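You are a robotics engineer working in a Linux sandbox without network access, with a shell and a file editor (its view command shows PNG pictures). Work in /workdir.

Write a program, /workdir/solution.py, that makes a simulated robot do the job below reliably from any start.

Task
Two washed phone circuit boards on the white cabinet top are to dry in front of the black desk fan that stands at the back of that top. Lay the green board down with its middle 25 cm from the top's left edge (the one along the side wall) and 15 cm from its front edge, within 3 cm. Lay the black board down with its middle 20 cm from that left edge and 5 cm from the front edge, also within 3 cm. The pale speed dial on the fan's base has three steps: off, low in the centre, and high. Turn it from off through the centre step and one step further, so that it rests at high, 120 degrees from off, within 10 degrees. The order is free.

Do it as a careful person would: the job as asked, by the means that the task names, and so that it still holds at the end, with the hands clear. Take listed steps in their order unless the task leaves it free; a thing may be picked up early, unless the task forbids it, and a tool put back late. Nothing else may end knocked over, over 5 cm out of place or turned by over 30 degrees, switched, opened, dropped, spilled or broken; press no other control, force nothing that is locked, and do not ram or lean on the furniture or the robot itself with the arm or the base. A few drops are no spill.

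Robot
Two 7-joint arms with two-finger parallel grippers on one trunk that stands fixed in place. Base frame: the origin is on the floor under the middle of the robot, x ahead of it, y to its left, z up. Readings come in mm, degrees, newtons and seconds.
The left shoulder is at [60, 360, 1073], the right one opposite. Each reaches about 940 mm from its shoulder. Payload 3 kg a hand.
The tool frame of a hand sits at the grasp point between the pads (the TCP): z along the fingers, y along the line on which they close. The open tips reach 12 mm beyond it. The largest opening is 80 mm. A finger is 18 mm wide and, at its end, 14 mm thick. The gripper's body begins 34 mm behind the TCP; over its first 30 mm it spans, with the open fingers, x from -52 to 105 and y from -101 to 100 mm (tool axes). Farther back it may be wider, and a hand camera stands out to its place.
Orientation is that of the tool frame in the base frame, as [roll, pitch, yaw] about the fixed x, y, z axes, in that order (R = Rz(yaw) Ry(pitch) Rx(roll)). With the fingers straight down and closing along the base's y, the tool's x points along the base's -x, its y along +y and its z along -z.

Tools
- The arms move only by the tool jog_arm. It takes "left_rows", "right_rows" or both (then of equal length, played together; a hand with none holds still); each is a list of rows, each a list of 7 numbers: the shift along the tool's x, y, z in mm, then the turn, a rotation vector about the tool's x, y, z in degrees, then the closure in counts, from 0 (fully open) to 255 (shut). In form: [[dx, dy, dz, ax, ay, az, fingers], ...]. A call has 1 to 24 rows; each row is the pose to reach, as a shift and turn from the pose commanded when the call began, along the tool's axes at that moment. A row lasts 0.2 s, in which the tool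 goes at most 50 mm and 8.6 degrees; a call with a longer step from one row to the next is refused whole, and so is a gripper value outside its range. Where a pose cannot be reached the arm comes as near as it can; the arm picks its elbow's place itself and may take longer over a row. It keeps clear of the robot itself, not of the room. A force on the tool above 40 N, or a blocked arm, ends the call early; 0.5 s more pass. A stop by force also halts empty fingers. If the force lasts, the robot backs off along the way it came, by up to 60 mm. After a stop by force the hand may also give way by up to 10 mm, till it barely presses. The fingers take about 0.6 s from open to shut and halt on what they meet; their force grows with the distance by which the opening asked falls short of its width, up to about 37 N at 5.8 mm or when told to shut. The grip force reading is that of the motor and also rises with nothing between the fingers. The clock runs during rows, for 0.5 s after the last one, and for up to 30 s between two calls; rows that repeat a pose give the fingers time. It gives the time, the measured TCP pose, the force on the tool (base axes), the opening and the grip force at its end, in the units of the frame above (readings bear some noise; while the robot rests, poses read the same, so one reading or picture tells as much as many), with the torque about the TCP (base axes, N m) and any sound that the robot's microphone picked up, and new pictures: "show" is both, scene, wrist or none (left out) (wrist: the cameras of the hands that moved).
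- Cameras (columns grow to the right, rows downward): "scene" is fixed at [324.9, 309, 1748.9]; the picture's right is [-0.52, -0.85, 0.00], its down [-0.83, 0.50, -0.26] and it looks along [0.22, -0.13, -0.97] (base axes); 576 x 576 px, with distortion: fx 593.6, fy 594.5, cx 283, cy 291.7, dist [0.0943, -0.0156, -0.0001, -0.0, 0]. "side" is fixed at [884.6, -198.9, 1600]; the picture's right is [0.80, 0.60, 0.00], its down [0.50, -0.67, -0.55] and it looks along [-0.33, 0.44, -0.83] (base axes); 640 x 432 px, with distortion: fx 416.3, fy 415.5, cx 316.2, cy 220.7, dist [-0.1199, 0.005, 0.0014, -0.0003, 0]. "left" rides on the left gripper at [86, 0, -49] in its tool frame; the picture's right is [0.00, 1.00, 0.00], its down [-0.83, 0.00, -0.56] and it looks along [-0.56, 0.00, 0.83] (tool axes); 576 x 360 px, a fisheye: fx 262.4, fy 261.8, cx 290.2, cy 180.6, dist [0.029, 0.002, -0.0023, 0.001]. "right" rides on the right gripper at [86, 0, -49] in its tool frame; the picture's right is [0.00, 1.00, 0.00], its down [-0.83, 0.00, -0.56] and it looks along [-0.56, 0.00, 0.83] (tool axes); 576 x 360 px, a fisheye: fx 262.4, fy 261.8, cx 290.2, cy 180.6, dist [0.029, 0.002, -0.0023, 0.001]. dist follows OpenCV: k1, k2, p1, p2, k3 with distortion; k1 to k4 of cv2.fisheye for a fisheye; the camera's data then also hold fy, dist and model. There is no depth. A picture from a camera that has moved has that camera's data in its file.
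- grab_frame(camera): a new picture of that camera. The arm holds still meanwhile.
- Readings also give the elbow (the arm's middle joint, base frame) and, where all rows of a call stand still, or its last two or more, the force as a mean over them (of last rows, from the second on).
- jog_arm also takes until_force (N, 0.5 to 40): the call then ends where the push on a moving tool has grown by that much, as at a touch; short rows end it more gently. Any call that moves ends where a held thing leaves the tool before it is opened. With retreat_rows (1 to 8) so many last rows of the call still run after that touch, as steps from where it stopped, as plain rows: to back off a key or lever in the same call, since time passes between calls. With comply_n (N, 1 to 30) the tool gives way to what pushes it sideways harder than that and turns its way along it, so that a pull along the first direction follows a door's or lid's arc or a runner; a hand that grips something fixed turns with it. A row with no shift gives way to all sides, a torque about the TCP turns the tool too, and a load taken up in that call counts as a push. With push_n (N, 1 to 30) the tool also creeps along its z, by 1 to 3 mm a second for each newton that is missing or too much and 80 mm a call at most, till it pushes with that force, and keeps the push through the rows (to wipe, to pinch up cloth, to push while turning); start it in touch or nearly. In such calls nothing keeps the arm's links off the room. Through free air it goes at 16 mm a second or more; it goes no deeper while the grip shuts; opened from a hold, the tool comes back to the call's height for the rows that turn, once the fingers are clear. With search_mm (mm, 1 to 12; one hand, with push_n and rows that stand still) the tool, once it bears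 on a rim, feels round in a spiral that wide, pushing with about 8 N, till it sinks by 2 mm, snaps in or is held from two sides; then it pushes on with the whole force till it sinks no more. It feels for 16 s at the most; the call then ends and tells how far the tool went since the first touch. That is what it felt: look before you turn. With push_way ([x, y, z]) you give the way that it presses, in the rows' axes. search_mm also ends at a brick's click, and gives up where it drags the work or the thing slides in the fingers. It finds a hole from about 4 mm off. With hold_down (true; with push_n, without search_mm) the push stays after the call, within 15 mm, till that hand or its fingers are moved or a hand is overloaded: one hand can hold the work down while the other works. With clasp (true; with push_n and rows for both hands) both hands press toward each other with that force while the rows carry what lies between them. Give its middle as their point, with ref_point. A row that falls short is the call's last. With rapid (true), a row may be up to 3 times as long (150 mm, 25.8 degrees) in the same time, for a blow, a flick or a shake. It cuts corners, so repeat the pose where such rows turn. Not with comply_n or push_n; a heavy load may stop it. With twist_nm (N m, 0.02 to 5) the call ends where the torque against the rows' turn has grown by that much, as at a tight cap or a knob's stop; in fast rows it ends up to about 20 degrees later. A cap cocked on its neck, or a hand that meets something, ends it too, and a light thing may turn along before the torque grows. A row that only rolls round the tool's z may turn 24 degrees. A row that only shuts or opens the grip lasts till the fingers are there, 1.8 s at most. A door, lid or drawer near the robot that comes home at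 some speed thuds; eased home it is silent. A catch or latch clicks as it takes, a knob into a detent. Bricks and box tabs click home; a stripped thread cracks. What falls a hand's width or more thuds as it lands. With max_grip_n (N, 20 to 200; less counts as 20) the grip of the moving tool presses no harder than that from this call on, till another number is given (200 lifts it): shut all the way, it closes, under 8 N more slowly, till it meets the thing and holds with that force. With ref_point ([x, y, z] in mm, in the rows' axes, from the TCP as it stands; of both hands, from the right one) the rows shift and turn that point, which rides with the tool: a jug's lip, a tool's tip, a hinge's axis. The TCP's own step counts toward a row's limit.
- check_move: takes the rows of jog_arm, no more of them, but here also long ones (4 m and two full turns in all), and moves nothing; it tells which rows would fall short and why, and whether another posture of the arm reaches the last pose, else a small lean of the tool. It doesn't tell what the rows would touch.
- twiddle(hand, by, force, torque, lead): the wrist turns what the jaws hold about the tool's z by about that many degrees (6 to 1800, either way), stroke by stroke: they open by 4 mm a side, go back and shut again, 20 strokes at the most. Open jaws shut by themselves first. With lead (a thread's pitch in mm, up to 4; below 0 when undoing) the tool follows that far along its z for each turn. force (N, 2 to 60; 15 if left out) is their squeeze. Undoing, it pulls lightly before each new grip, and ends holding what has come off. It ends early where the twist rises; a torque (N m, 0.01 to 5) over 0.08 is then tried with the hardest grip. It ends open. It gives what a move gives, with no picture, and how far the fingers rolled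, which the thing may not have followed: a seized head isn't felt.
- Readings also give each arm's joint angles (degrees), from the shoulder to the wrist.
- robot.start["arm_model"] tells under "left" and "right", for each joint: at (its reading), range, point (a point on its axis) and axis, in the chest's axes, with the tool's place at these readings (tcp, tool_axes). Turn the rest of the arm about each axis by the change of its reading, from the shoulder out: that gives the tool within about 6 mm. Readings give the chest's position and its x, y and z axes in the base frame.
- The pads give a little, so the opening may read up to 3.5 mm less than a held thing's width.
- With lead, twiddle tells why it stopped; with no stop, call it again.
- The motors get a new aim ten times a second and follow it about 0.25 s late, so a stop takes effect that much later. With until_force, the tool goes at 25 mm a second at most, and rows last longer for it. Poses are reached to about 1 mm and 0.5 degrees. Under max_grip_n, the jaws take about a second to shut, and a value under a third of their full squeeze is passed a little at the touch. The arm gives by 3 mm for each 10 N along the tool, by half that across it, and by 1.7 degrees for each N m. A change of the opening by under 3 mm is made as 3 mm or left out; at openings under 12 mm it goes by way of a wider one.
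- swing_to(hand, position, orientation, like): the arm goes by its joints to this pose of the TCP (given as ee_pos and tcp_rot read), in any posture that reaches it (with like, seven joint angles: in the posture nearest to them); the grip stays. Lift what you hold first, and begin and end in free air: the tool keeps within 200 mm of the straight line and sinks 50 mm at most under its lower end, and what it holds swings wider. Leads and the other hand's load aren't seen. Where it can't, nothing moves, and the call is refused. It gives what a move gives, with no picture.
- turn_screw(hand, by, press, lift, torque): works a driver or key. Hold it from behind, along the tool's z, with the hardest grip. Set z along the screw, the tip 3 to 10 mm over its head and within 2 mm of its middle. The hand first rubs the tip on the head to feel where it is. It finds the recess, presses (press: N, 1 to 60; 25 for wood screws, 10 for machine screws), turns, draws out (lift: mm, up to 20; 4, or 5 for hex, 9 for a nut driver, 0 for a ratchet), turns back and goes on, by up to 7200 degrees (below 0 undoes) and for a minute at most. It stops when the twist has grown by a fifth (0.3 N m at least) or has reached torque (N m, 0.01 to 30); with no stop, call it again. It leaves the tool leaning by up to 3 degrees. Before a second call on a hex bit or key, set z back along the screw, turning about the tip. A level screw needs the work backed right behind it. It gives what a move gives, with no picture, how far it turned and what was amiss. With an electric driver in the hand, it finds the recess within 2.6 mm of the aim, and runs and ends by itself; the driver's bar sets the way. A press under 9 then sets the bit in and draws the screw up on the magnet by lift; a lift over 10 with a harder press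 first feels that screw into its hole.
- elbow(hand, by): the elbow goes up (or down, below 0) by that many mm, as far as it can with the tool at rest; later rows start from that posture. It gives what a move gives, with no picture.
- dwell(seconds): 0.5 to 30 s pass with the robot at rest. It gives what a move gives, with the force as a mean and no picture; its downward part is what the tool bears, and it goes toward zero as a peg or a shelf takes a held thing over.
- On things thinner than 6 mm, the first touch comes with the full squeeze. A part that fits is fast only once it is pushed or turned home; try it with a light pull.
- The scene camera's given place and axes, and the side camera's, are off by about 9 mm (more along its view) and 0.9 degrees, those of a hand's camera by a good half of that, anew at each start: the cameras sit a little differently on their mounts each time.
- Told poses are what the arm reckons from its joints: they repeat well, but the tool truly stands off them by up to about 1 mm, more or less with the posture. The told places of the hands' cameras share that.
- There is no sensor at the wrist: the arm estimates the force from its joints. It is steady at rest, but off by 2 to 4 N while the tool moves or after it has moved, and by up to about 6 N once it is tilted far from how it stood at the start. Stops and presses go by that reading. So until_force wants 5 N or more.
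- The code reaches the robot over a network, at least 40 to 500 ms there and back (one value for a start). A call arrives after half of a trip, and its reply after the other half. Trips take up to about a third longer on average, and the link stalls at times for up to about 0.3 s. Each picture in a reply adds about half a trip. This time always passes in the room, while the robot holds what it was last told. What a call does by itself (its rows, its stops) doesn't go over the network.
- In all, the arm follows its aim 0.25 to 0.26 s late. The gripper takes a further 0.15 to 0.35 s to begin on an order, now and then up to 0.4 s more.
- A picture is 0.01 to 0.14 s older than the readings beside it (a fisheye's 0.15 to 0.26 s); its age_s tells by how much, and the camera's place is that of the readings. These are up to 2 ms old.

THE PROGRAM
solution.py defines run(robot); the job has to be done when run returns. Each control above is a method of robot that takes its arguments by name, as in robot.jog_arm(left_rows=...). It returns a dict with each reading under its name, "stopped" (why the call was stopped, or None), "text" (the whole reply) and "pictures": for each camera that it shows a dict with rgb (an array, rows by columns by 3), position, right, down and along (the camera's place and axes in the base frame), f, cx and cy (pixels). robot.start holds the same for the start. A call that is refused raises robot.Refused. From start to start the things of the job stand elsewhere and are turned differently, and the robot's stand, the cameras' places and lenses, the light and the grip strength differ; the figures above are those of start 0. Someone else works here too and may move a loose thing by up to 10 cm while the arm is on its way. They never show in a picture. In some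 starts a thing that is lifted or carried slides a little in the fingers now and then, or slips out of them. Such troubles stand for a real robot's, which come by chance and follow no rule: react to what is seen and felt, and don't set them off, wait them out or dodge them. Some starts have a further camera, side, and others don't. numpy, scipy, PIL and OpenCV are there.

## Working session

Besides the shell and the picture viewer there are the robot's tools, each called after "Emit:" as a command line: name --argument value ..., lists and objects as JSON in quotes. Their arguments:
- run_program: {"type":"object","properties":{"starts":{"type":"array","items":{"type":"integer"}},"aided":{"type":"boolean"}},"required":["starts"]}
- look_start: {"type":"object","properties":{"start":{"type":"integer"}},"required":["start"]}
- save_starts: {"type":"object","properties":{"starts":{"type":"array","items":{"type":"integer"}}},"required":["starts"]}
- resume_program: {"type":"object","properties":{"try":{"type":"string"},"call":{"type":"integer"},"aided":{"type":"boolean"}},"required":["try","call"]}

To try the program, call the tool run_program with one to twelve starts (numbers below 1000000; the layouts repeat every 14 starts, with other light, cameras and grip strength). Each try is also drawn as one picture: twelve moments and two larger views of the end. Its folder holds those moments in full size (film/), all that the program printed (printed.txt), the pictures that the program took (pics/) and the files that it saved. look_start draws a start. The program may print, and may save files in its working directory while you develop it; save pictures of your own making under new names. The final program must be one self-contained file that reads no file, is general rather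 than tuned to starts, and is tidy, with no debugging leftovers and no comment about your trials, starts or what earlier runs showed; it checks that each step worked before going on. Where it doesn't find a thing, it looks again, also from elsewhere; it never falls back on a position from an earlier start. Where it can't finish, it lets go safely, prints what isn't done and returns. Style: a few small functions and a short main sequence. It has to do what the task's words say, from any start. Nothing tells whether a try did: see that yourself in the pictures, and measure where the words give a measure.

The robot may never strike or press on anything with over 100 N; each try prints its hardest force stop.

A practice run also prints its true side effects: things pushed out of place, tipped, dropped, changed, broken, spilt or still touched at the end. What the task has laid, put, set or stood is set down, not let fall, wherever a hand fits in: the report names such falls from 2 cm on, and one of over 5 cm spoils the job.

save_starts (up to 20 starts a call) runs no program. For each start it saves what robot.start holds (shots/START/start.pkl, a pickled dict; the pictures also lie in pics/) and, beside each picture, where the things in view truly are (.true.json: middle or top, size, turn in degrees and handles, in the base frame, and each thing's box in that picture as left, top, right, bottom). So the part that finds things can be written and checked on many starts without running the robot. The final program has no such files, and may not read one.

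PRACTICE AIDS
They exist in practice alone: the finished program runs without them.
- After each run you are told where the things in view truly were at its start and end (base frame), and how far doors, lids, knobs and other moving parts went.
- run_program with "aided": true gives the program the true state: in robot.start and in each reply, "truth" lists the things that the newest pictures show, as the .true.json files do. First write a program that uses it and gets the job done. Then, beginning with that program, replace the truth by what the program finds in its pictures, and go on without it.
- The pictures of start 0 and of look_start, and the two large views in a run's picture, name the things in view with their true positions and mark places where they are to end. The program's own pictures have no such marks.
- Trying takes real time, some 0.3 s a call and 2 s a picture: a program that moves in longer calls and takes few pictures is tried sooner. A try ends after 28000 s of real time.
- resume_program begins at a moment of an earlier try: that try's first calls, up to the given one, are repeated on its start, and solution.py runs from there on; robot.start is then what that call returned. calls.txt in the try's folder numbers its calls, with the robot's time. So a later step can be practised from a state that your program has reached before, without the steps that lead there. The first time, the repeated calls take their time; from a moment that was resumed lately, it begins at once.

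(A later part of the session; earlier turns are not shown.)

Emit:
run_program --starts '[41,42,43,44,45,46,47]'

```text
start 41: the program ran to its end; ended at 288 s after 140 calls; force stops 0; side effects: none; picture: runs/021_start41/film.png
truly, at the start (base frame, mm): water-damaged green board middle [651.0, 117.0, 802.0], turned -8.0 degrees; spares cabinet top top [600.0, 190.0, 800.0], turned -90.0 degrees; water-damaged black board middle [495.0, 150.0, 802.0], turned 9.0 degrees; desk fan speed dial middle [787.0, 353.0, 847.0], turned to 0.0 degrees (shut 0.0, open 120.0); bath lid middle [758.0, 0.0, 915.0], turned to -0.0 degrees (shut 0.0, open 105.0); bath start key middle [679.0, -26.0, 850.0], slid to -0.0 (shut 0.0, open 2.0); spray bottle trigger middle [567.0, 484.0, 1025.0], turned to -0.0 degrees (shut 0.0, open 20.0); grey tool pot middle [650.0, -110.0, 840.0], turned -90.0 degrees; clear beaker middle [545.0, -95.0, 853.0], turned -90.0 degrees; ultrasonic bath middle [752.0, 0.0, 855.0], turned -90.0 degrees; flux remover spray middle [580.0, 450.0, 935.0], turned -70.0 degrees; antistatic brush middle [468.0, -1.0, 804.0], turned -86.0 degrees; blue opening pick middle [619.0, -214.0, 750.0], turned -95.0 degrees; blue opening pick middle [579.0, -214.0, 750.0], turned -100.0 degrees; yellow microfibre cloth middle [774.0, 182.0, 801.0], its own corners [[701.0, 252.0, 804.0], [705.0, 115.0, 801.0], [842.0, 115.0, 804.0], [839.0, 252.0, 801.0]], 100% lying open; blue opening pick middle [538.0, -215.0, 750.0], turned -81.0 degrees
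truly, at the end (base frame, mm): water-damaged green board middle [596.0, 280.0, 802.0], turned 45.0 degrees; spares cabinet top top [600.0, 190.0, 800.0], turned -90.0 degrees; water-damaged black board middle [495.0, 331.0, 802.0], turned 15.0 degrees; desk fan speed dial middle [787.0, 353.0, 847.0], turned to 120.0 degrees (shut 0.0, open 120.0); spray bottle trigger middle [567.0, 484.0, 1025.0], turned to -0.0 degrees (shut 0.0, open 20.0); desk fan vanes middle [815.0, 360.0, 1065.0], turned to 257666.3 degrees (shut 0.0, open 180.0); bath lid middle [758.0, 0.0, 915.0], turned to -0.0 degrees (shut 0.0, open 105.0); warmer switch middle [537.0, -436.0, 783.0], slid to -0.0 (shut 0.0, open 16.0); clear beaker middle [545.0, -95.0, 853.0], turned -90.0 degrees; bath start key middle [679.0, -26.0, 850.0], slid to -0.0 (shut 0.0, open 2.0); antistatic brush middle [468.0, -1.0, 804.0], turned -86.0 degrees; screen warmer middle [620.0, -370.0, 785.0], turned -90.0 degrees; blue opening pick middle [538.0, -215.0, 750.0], turned -81.0 degrees; flux remover spray middle [580.0, 450.0, 935.0], turned -70.0 degrees
truly, parts that move: desk fan speed dial turns from 0 (shut) to 120 (open) degrees: 0 at the start, 0 to 120 on the way, 120 at the end; bath lid turns from 0 (shut) to 105 (open) degrees: -0 at the start, -0 to -0 on the way, -0 at the end; bath start key slides from 0 (shut) to 2 (open) mm: -0 at the start, -0 to -0 on the way, -0 at the end; spray bottle trigger turns from 0 (shut) to 20 (open) degrees: -0 at the start, -0 to -0 on the way, -0 at the end; warmer switch slides from 0 (shut) to 16 (open) mm: -0 at the start, -0 to -0 on the way, -0 at the end; desk fan vanes turns from 0 (shut) to 180 (open) degrees: 0 at the start, 0 to 257666 on the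 way, 257666 at the end; batteries drawer slides from 0 (shut) to 340 (open) mm: 0 at the start, 0 to 0 on the way, 0 at the end; dial turns from 0 (shut) to 355 (open) degrees: 0 at the start, 0 to 0 on the way, 0 at the end
Both boards are laid and the dial is at high.

start 42: the program ran to its end; ended at 276 s after 140 calls; force stops 0; side effects: none; picture: runs/021_start42/film.png
truly, at the start (base frame, mm): water-damaged green board middle [660.0, 152.0, 802.0], turned 32.0 degrees; spares cabinet top top [600.0, 190.0, 800.0], turned -90.0 degrees; water-damaged black board middle [496.0, 121.0, 802.0], turned 29.0 degrees; desk fan speed dial middle [787.0, 353.0, 847.0], turned to 0.0 degrees (shut 0.0, open 120.0); clear beaker middle [545.0, -95.0, 853.0], turned -90.0 degrees; antistatic brush middle [468.0, -1.0, 804.0], turned -86.0 degrees; spray bottle trigger middle [568.0, 484.0, 1025.0], turned to -0.0 degrees (shut 0.0, open 20.0); grey tool pot middle [650.0, -110.0, 840.0], turned -90.0 degrees; bath start key middle [679.0, -26.0, 850.0], slid to -0.0 (shut 0.0, open 2.0); bath lid middle [758.0, 0.0, 915.0], turned to -0.0 degrees (shut 0.0, open 105.0); flux remover spray middle [580.0, 450.0, 935.0], turned -70.0 degrees; blue opening pick middle [538.0, -215.0, 750.0], turned -81.0 degrees; ultrasonic bath middle [752.0, 0.0, 855.0], turned -90.0 degrees; blue opening pick middle [579.0, -214.0, 750.0], turned -100.0 degrees; blue opening pick middle [619.0, -214.0, 750.0], turned -95.0 degrees; batteries drawer middle [614.0, 8.0, 677.0], slid to 0.0 (shut 0.0, open 340.0)
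truly, at the end (base frame, mm): water-damaged green board middle [597.0, 281.0, 802.0], turned 45.0 degrees; spares cabinet top top [600.0, 190.0, 800.0], turned -90.0 degrees; water-damaged black board middle [496.0, 330.0, 802.0], turned 25.0 degrees; desk fan speed dial middle [787.0, 353.0, 847.0], turned to 120.0 degrees (shut 0.0, open 120.0); desk fan vanes middle [815.0, 360.0, 1065.0], turned to 265538.4 degrees (shut 0.0, open 180.0); spray bottle trigger middle [568.0, 484.0, 1025.0], turned to -0.0 degrees (shut 0.0, open 20.0); bath lid middle [758.0, 0.0, 915.0], turned to -0.0 degrees (shut 0.0, open 105.0); warmer switch middle [537.0, -436.0, 783.0], slid to -0.0 (shut 0.0, open 16.0); bath start key middle [679.0, -26.0, 850.0], slid to -0.0 (shut 0.0, open 2.0); clear beaker middle [545.0, -95.0, 853.0], turned -90.0 degrees; antistatic brush middle [468.0, -1.0, 804.0], turned -86.0 degrees; screen warmer middle [620.0, -370.0, 785.0], turned -90.0 degrees; flux remover spray middle [580.0, 450.0, 935.0], turned -70.0 degrees; blue opening pick middle [538.0, -215.0, 750.0], turned -81.0 degrees; ultrasonic bath middle [752.0, 0.0, 855.0], turned -90.0 degrees
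truly, parts that move: desk fan speed dial turns from 0 (shut) to 120 (open) degrees: 0 at the start, 0 to 120 on the way, 120 at the end; spray bottle trigger turns from 0 (shut) to 20 (open) degrees: -0 at the start, -0 to -0 on the way, -0 at the end; bath start key slides from 0 (shut) to 2 (open) mm: -0 at the start, -0 to -0 on the way, -0 at the end; bath lid turns from 0 (shut) to 105 (open) degrees: -0 at the start, -0 to -0 on the way, -0 at the end; batteries drawer slides from 0 (shut) to 340 (open) mm: 0 at the start, 0 to 0 on the way, 0 at the end; warmer switch slides from 0 (shut) to 16 (open) mm: -0 at the start, -0 to -0 on the way, -0 at the end; desk fan vanes turns from 0 (shut) to 180 (open) degrees: 0 at the start, 0 to 265538 on the way, 265538 at the end; dial turns from 0 (shut) to 355 (open) degrees: 0 at the start, 0 to 0 on the way, 0 at the end
Both boards are laid and the dial is at high.

start 43: the program ran to its end; ended at 320 s after 140 calls; force stops 0; side effects: none; picture: runs/021_start43/film.png
truly, at the start (base frame, mm): water-damaged green board middle [657.0, 143.0, 802.0], turned -83.0 degrees; spares cabinet top top [600.0, 190.0, 800.0], turned -90.0 degrees; water-damaged black board middle [499.0, 119.0, 802.0], turned 167.0 degrees; desk fan speed dial middle [787.0, 353.0, 847.0], turned to 0.0 degrees (shut 0.0, open 120.0); spray bottle trigger middle [568.0, 484.0, 1025.0], turned to -0.0 degrees (shut 0.0, open 20.0); flux remover spray middle [580.0, 450.0, 935.0], turned -70.0 degrees; clear beaker middle [545.0, -95.0, 853.0], turned -90.0 degrees; bath start key middle [679.0, -26.0, 850.0], slid to -0.0 (shut 0.0, open 2.0); bath lid middle [758.0, 0.0, 915.0], turned to -0.0 degrees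 (shut 0.0, open 105.0); grey tool pot middle [650.0, -110.0, 840.0], turned -90.0 degrees; antistatic brush middle [468.0, -1.0, 804.0], turned -86.0 degrees; ultrasonic bath middle [752.0, 0.0, 855.0], turned -90.0 degrees; desk fan vanes middle [815.0, 360.0, 1065.0], turned to 0.0 degrees (shut 0.0, open 180.0); blue opening pick middle [538.0, -215.0, 750.0], turned -81.0 degrees; blue opening pick middle [579.0, -214.0, 750.0], turned -100.0 degrees; blue opening pick middle [619.0, -214.0, 750.0], turned -95.0 degrees
truly, at the end (base frame, mm): water-damaged green board middle [596.0, 279.0, 802.0], turned -45.0 degrees; spares cabinet top top [600.0, 190.0, 800.0], turned -90.0 degrees; water-damaged black board middle [498.0, 328.0, 802.0], turned -165.0 degrees; desk fan speed dial middle [788.0, 352.0, 847.0], turned to 120.0 degrees (shut 0.0, open 120.0); desk fan vanes middle [815.0, 360.0, 1065.0], turned to 284820.0 degrees (shut 0.0, open 180.0); bath lid middle [758.0, 0.0, 915.0], turned to -0.0 degrees (shut 0.0, open 105.0); spray bottle trigger middle [568.0, 484.0, 1025.0], turned to -0.0 degrees (shut 0.0, open 20.0); warmer switch middle [537.0, -436.0, 783.0], slid to -0.0 (shut 0.0, open 16.0); bath start key middle [679.0, -26.0, 850.0], slid to -0.0 (shut 0.0, open 2.0); clear beaker middle [545.0, -95.0, 853.0], turned -90.0 degrees; antistatic brush middle [468.0, -1.0, 804.0], turned -86.0 degrees; screen warmer middle [620.0, -370.0, 785.0], turned -90.0 degrees; blue opening pick middle [538.0, -215.0, 750.0], turned -81.0 degrees; flux remover spray middle [580.0, 450.0, 935.0], turned -70.0 degrees; ultrasonic bath middle [752.0, 0.0, 855.0], turned -90.0 degrees
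truly, parts that move: desk fan speed dial turns from 0 (shut) to 120 (open) degrees: 0 at the start, 0 to 120 on the way, 120 at the end; spray bottle trigger turns from 0 (shut) to 20 (open) degrees: -0 at the start, -0 to -0 on the way, -0 at the end; bath start key slides from 0 (shut) to 2 (open) mm: -0 at the start, -0 to -0 on the way, -0 at the end; bath lid turns from 0 (shut) to 105 (open) degrees: -0 at the start, -0 to -0 on the way, -0 at the end; desk fan vanes turns from 0 (shut) to 180 (open) degrees: 0 at the start, 0 to 284820 on the way, 284820 at the end; warmer switch slides from 0 (shut) to 16 (open) mm: -0 at the start, -0 to -0 on the way, -0 at the end; dial turns from 0 (shut) to 355 (open) degrees: 0 at the start, 0 to 0 on the way, 0 at the end; batteries drawer slides from 0 (shut) to 340 (open) mm: 0 at the start, 0 to 0 on the way, 0 at the end
Both boards are laid and the dial is at high.

start 44: the program ran to its end; ended at 387 s after 177 calls; force stops 0; side effects: none; picture: runs/021_start44/film.png
truly, at the start (base frame, mm): water-damaged green board middle [635.0, 142.0, 802.0], turned 73.0 degrees; spares cabinet top top [600.0, 190.0, 800.0], turned -90.0 degrees; water-damaged black board middle [550.0, 104.0, 802.0], turned -93.0 degrees; desk fan speed dial middle [787.0, 353.0, 847.0], turned to 0.0 degrees (shut 0.0, open 120.0); spray bottle trigger middle [568.0, 484.0, 1025.0], turned to -0.0 degrees (shut 0.0, open 20.0); clear beaker middle [545.0, -95.0, 853.0], turned -90.0 degrees; antistatic brush middle [468.0, -1.0, 804.0], turned -86.0 degrees; flux remover spray middle [580.0, 450.0, 935.0], turned -70.0 degrees; grey tool pot middle [650.0, -110.0, 840.0], turned -90.0 degrees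; bath start key middle [679.0, -26.0, 850.0], slid to -0.0 (shut 0.0, open 2.0); bath lid middle [758.0, 0.0, 915.0], turned to -0.0 degrees (shut 0.0, open 105.0); blue opening pick middle [538.0, -215.0, 750.0], turned -81.0 degrees; ultrasonic bath middle [752.0, 0.0, 855.0], turned -90.0 degrees; blue opening pick middle [579.0, -214.0, 750.0], turned -100.0 degrees; blue opening pick middle [619.0, -214.0, 750.0], turned -95.0 degrees; batteries drawer middle [614.0, 8.0, 677.0], slid to 0.0 (shut 0.0, open 340.0)
truly, at the end (base frame, mm): water-damaged green board middle [596.0, 280.0, 802.0], turned 75.0 degrees; spares cabinet top top [600.0, 190.0, 800.0], turned -90.0 degrees; water-damaged black board middle [496.0, 332.0, 802.0], turned -75.0 degrees; desk fan speed dial middle [787.0, 353.0, 847.0], turned to 120.0 degrees (shut 0.0, open 120.0); spray bottle trigger middle [568.0, 484.0, 1025.0], turned to -0.0 degrees (shut 0.0, open 20.0); desk fan vanes middle [814.0, 360.0, 1065.0], turned to 257933.4 degrees (shut 0.0, open 180.0); bath lid middle [758.0, 0.0, 915.0], turned to -0.0 degrees (shut 0.0, open 105.0); warmer switch middle [537.0, -436.0, 783.0], slid to -0.0 (shut 0.0, open 16.0); bath start key middle [679.0, -26.0, 850.0], slid to -0.0 (shut 0.0, open 2.0); clear beaker middle [545.0, -95.0, 853.0], turned -90.0 degrees; antistatic brush middle [468.0, -1.0, 804.0], turned -86.0 degrees; screen warmer middle [620.0, -370.0, 785.0], turned -90.0 degrees; blue opening pick middle [538.0, -215.0, 750.0], turned -81.0 degrees; flux remover spray middle [580.0, 450.0, 935.0], turned -70.0 degrees; ultrasonic bath middle [752.0, 0.0, 855.0], turned -90.0 degrees
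truly, parts that move: desk fan speed dial turns from 0 (shut) to 120 (open) degrees: 0 at the start, 0 to 120 on the way, 120 at the end; spray bottle trigger turns from 0 (shut) to 20 (open) degrees: -0 at the start, -0 to -0 on the way, -0 at the end; bath start key slides from 0 (shut) to 2 (open) mm: -0 at the start, -0 to -0 on the way, -0 at the end; bath lid turns from 0 (shut) to 105 (open) degrees: -0 at the start, -0 to -0 on the way, -0 at the end; batteries drawer slides from 0 (shut) to 340 (open) mm: 0 at the start, 0 to 0 on the way, 0 at the end; warmer switch slides from 0 (shut) to 16 (open) mm: -0 at the start, -0 to -0 on the way, -0 at the end; desk fan vanes turns from 0 (shut) to 180 (open) degrees: 0 at the start, 0 to 257933 on the way, 257933 at the end; dial turns from 0 (shut) to 355 (open) degrees: 0 at the start, 0 to 0 on the way, 0 at the end
Looking again: the green board is no longer where it was.
Looking again: stopped in row 4 (left hand): the held thing left the tool; the commanded pose is now the measured one.
Both boards are laid and the dial is at high.

start 45: the program ran to its end; ended at 292 s after 140 calls; force stops 0; side effects: none; picture: runs/021_start45/film.png
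truly, at the start (base frame, mm): water-damaged green board middle [763.0, 139.0, 802.0], turned -115.0 degrees; spares cabinet top top [700.0, 190.0, 800.0], turned -90.0 degrees; water-damaged black board middle [661.0, 167.0, 802.0], turned 140.0 degrees; desk fan speed dial middle [887.0, 353.0, 847.0], turned to 0.0 degrees (shut 0.0, open 120.0); flux remover spray middle [680.0, 450.0, 935.0], turned -70.0 degrees; clear beaker middle [645.0, -95.0, 853.0], turned -90.0 degrees; antistatic brush middle [568.0, -1.0, 804.0], turned -86.0 degrees; bath start key middle [779.0, -26.0, 850.0], slid to -0.0 (shut 0.0, open 2.0); grey tool pot middle [750.0, -110.0, 840.0], turned -90.0 degrees; bath lid middle [858.0, 0.0, 915.0], turned to -0.0 degrees (shut 0.0, open 105.0); ultrasonic bath middle [852.0, 0.0, 855.0], turned -90.0 degrees; desk fan vanes middle [915.0, 360.0, 1065.0], turned to 0.0 degrees (shut 0.0, open 180.0); blue opening pick middle [638.0, -215.0, 750.0], turned -81.0 degrees; blue opening pick middle [679.0, -214.0, 750.0], turned -100.0 degrees; blue opening pick middle [719.0, -214.0, 750.0], turned -95.0 degrees; batteries drawer middle [714.0, 8.0, 677.0], slid to 0.0 (shut 0.0, open 340.0)
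truly, at the end (base frame, mm): water-damaged green board middle [692.0, 283.0, 802.0], turned -115.0 degrees; spares cabinet top top [700.0, 190.0, 800.0], turned -90.0 degrees; water-damaged black board middle [595.0, 335.0, 802.0], turned -166.0 degrees; desk fan speed dial middle [887.0, 353.0, 847.0], turned to 120.0 degrees (shut 0.0, open 120.0); spray bottle trigger middle [667.0, 484.0, 1025.0], turned to -0.0 degrees (shut 0.0, open 20.0); desk fan vanes middle [914.0, 360.0, 1065.0], turned to 272483.5 degrees (shut 0.0, open 180.0); bath lid middle [858.0, 0.0, 915.0], turned to -0.0 degrees (shut 0.0, open 105.0); bath start key middle [779.0, -26.0, 850.0], slid to -0.0 (shut 0.0, open 2.0); clear beaker middle [645.0, -95.0, 853.0], turned -90.0 degrees; antistatic brush middle [568.0, -1.0, 804.0], turned -86.0 degrees; flux remover spray middle [680.0, 450.0, 935.0], turned -70.0 degrees
truly, parts that move: desk fan speed dial turns from 0 (shut) to 120 (open) degrees: 0 at the start, 0 to 120 on the way, 120 at the end; bath start key slides from 0 (shut) to 2 (open) mm: -0 at the start, -0 to -0 on the way, -0 at the end; bath lid turns from 0 (shut) to 105 (open) degrees: -0 at the start, -0 to -0 on the way, -0 at the end; desk fan vanes turns from 0 (shut) to 180 (open) degrees: 0 at the start, 0 to 272484 on the way, 272484 at the end; batteries drawer slides from 0 (shut) to 340 (open) mm: 0 at the start, 0 to 0 on the way, 0 at the end; spray bottle trigger turns from 0 (shut) to 20 (open) degrees: -0 at the start, -0 to -0 on the way, -0 at the end; dial turns from 0 (shut) to 355 (open) degrees: 0 at the start, 0 to 0 on the way, 0 at the end; screens drawer slides from 0 (shut) to 340 (open) mm: 0 at the start, 0 to 0 on the way, 0 at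 the end
Both boards are laid and the dial is at high.

start 46: the program ran to its end; ended at 397 s after 179 calls; force stops 0; side effects: none; picture: runs/021_start46/film.png
truly, at the start (base frame, mm): water-damaged green board middle [691.0, 103.0, 802.0], turned -7.0 degrees; spares cabinet top top [650.0, 190.0, 800.0], turned -90.0 degrees; water-damaged black board middle [599.0, 133.0, 802.0], turned -147.0 degrees; desk fan speed dial middle [837.0, 353.0, 847.0], turned to 0.0 degrees (shut 0.0, open 120.0); spray bottle trigger middle [617.0, 484.0, 1025.0], turned to -0.0 degrees (shut 0.0, open 20.0); clear beaker middle [595.0, -95.0, 853.0], turned -90.0 degrees; flux remover spray middle [630.0, 450.0, 935.0], turned -70.0 degrees; bath start key middle [729.0, -26.0, 850.0], slid to -0.0 (shut 0.0, open 2.0); antistatic brush middle [518.0, -1.0, 804.0], turned -86.0 degrees; bath lid middle [808.0, 0.0, 915.0], turned to -0.0 degrees (shut 0.0, open 105.0); grey tool pot middle [700.0, -110.0, 840.0], turned -90.0 degrees; ultrasonic bath middle [802.0, 0.0, 855.0], turned -90.0 degrees; blue opening pick middle [588.0, -215.0, 750.0], turned -81.0 degrees; blue opening pick middle [629.0, -214.0, 750.0], turned -100.0 degrees; batteries drawer middle [664.0, 8.0, 677.0], slid to 0.0 (shut 0.0, open 340.0); yellow microfibre cloth middle [824.0, 182.0, 801.0], its own corners [[751.0, 252.0, 804.0], [755.0, 115.0, 801.0], [892.0, 115.0, 804.0], [889.0, 252.0, 801.0]], 100% lying open
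truly, at the end (base frame, mm): water-damaged green board middle [643.0, 279.0, 802.0], turned 55.0 degrees; spares cabinet top top [650.0, 190.0, 800.0], turned -90.0 degrees; water-damaged black board middle [541.0, 334.0, 802.0], turned -143.0 degrees; desk fan speed dial middle [837.0, 353.0, 847.0], turned to 120.0 degrees (shut 0.0, open 120.0); spray bottle trigger middle [617.0, 484.0, 1025.0], turned to -0.0 degrees (shut 0.0, open 20.0); desk fan vanes middle [864.0, 360.0, 1065.0], turned to 261062.3 degrees (shut 0.0, open 180.0); bath lid middle [808.0, 0.0, 915.0], turned to -0.0 degrees (shut 0.0, open 105.0); bath start key middle [729.0, -26.0, 850.0], slid to -0.0 (shut 0.0, open 2.0); clear beaker middle [595.0, -95.0, 853.0], turned -90.0 degrees; antistatic brush middle [518.0, -1.0, 804.0], turned -86.0 degrees; warmer switch middle [587.0, -436.0, 783.0], slid to -0.0 (shut 0.0, open 16.0); flux remover spray middle [630.0, 450.0, 935.0], turned -70.0 degrees; ultrasonic bath middle [802.0, 0.0, 855.0], turned -90.0 degrees
truly, parts that move: desk fan speed dial turns from 0 (shut) to 120 (open) degrees: 0 at the start, 0 to 120 on the way, 120 at the end; spray bottle trigger turns from 0 (shut) to 20 (open) degrees: -0 at the start, -0 to -0 on the way, -0 at the end; bath start key slides from 0 (shut) to 2 (open) mm: -0 at the start, -0 to -0 on the way, -0 at the end; bath lid turns from 0 (shut) to 105 (open) degrees: -0 at the start, -0 to -0 on the way, -0 at the end; batteries drawer slides from 0 (shut) to 340 (open) mm: 0 at the start, 0 to 0 on the way, 0 at the end; desk fan vanes turns from 0 (shut) to 180 (open) degrees: 0 at the start, 0 to 261062 on the way, 261062 at the end; warmer switch slides from 0 (shut) to 16 (open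) mm: -0 at the start, -0 to -0 on the way, -0 at the end; dial turns from 0 (shut) to 355 (open) degrees: 0 at the start, 0 to 0 on the way, 0 at the end
Looking again: the black board is no longer where it was.
Looking again: stopped in row 8 (left hand): the held thing left the tool; the commanded pose is now the measured one.
Both boards are laid and the dial is at high.

start 47: the program ran to its end; ended at 402 s after 162 calls; force stops 0; side effects: none; picture: runs/021_start47/film.png
truly, at the start (base frame, mm): water-damaged green board middle [660.0, 161.0, 802.0], turned 123.0 degrees; spares cabinet top top [600.0, 190.0, 800.0], turned -90.0 degrees; water-damaged black board middle [555.0, 140.0, 802.0], turned -45.0 degrees; desk fan speed dial middle [787.0, 353.0, 847.0], turned to 0.0 degrees (shut 0.0, open 120.0); bath lid middle [758.0, 0.0, 915.0], turned to -0.0 degrees (shut 0.0, open 105.0); bath start key middle [679.0, -26.0, 850.0], slid to -0.0 (shut 0.0, open 2.0); clear beaker middle [545.0, -95.0, 853.0], turned -90.0 degrees; ultrasonic bath middle [752.0, 0.0, 855.0], turned -90.0 degrees; grey tool pot middle [650.0, -110.0, 840.0], turned -90.0 degrees; antistatic brush middle [468.0, -1.0, 804.0], turned -86.0 degrees; spray bottle trigger middle [567.0, 484.0, 1025.0], turned to -0.0 degrees (shut 0.0, open 20.0); yellow microfibre cloth middle [774.0, 182.0, 801.0], its own corners [[701.0, 252.0, 804.0], [705.0, 115.0, 801.0], [842.0, 115.0, 804.0], [839.0, 252.0, 801.0]], 100% lying open; flux remover spray middle [580.0, 450.0, 935.0], turned -70.0 degrees; batteries drawer middle [614.0, 8.0, 677.0], slid to 0.0 (shut 0.0, open 340.0); dial middle [900.0, 165.0, 848.0], turned to 0.0 degrees (shut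 0.0, open 355.0); blue opening pick middle [619.0, -214.0, 750.0], turned -95.0 degrees
truly, at the end (base frame, mm): water-damaged green board middle [598.0, 281.0, 802.0], turned 135.0 degrees; spares cabinet top top [600.0, 190.0, 800.0], turned -90.0 degrees; water-damaged black board middle [494.0, 333.0, 802.0], turned 15.0 degrees; desk fan speed dial middle [787.0, 353.0, 847.0], turned to 120.0 degrees (shut 0.0, open 120.0); spray bottle trigger middle [567.0, 484.0, 1025.0], turned to -0.0 degrees (shut 0.0, open 20.0); desk fan vanes middle [814.0, 360.0, 1065.0], turned to 305669.9 degrees (shut 0.0, open 180.0); bath lid middle [758.0, 0.0, 915.0], turned to -0.0 degrees (shut 0.0, open 105.0); warmer switch middle [537.0, -436.0, 783.0], slid to -0.0 (shut 0.0, open 16.0); clear beaker middle [545.0, -95.0, 853.0], turned -90.0 degrees; bath start key middle [679.0, -26.0, 850.0], slid to -0.0 (shut 0.0, open 2.0); antistatic brush middle [468.0, -1.0, 804.0], turned -86.0 degrees; screen warmer middle [620.0, -370.0, 785.0], turned -90.0 degrees; blue opening pick middle [538.0, -215.0, 750.0], turned -81.0 degrees; flux remover spray middle [580.0, 450.0, 935.0], turned -70.0 degrees
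truly, parts that move: desk fan speed dial turns from 0 (shut) to 120 (open) degrees: 0 at the start, 0 to 120 on the way, 120 at the end; bath lid turns from 0 (shut) to 105 (open) degrees: -0 at the start, -0 to -0 on the way, -0 at the end; bath start key slides from 0 (shut) to 2 (open) mm: -0 at the start, -0 to -0 on the way, -0 at the end; spray bottle trigger turns from 0 (shut) to 20 (open) degrees: -0 at the start, -0 to -0 on the way, -0 at the end; batteries drawer slides from 0 (shut) to 340 (open) mm: 0 at the start, 0 to 0 on the way, 0 at the end; dial turns from 0 (shut) to 355 (open) degrees: 0 at the start, 0 to 0 on the way, 0 at the end; warmer switch slides from 0 (shut) to 16 (open) mm: -0 at the start, -0 to -0 on the way, -0 at the end; desk fan vanes turns from 0 (shut) to 180 (open) degrees: 0 at the start, 0 to 305670 on the way, 305670 at the end
Looking again: stopped in row 4 (left hand): the held thing left the tool; the commanded pose is now the measured one.
Both boards are laid and the dial is at high.
```

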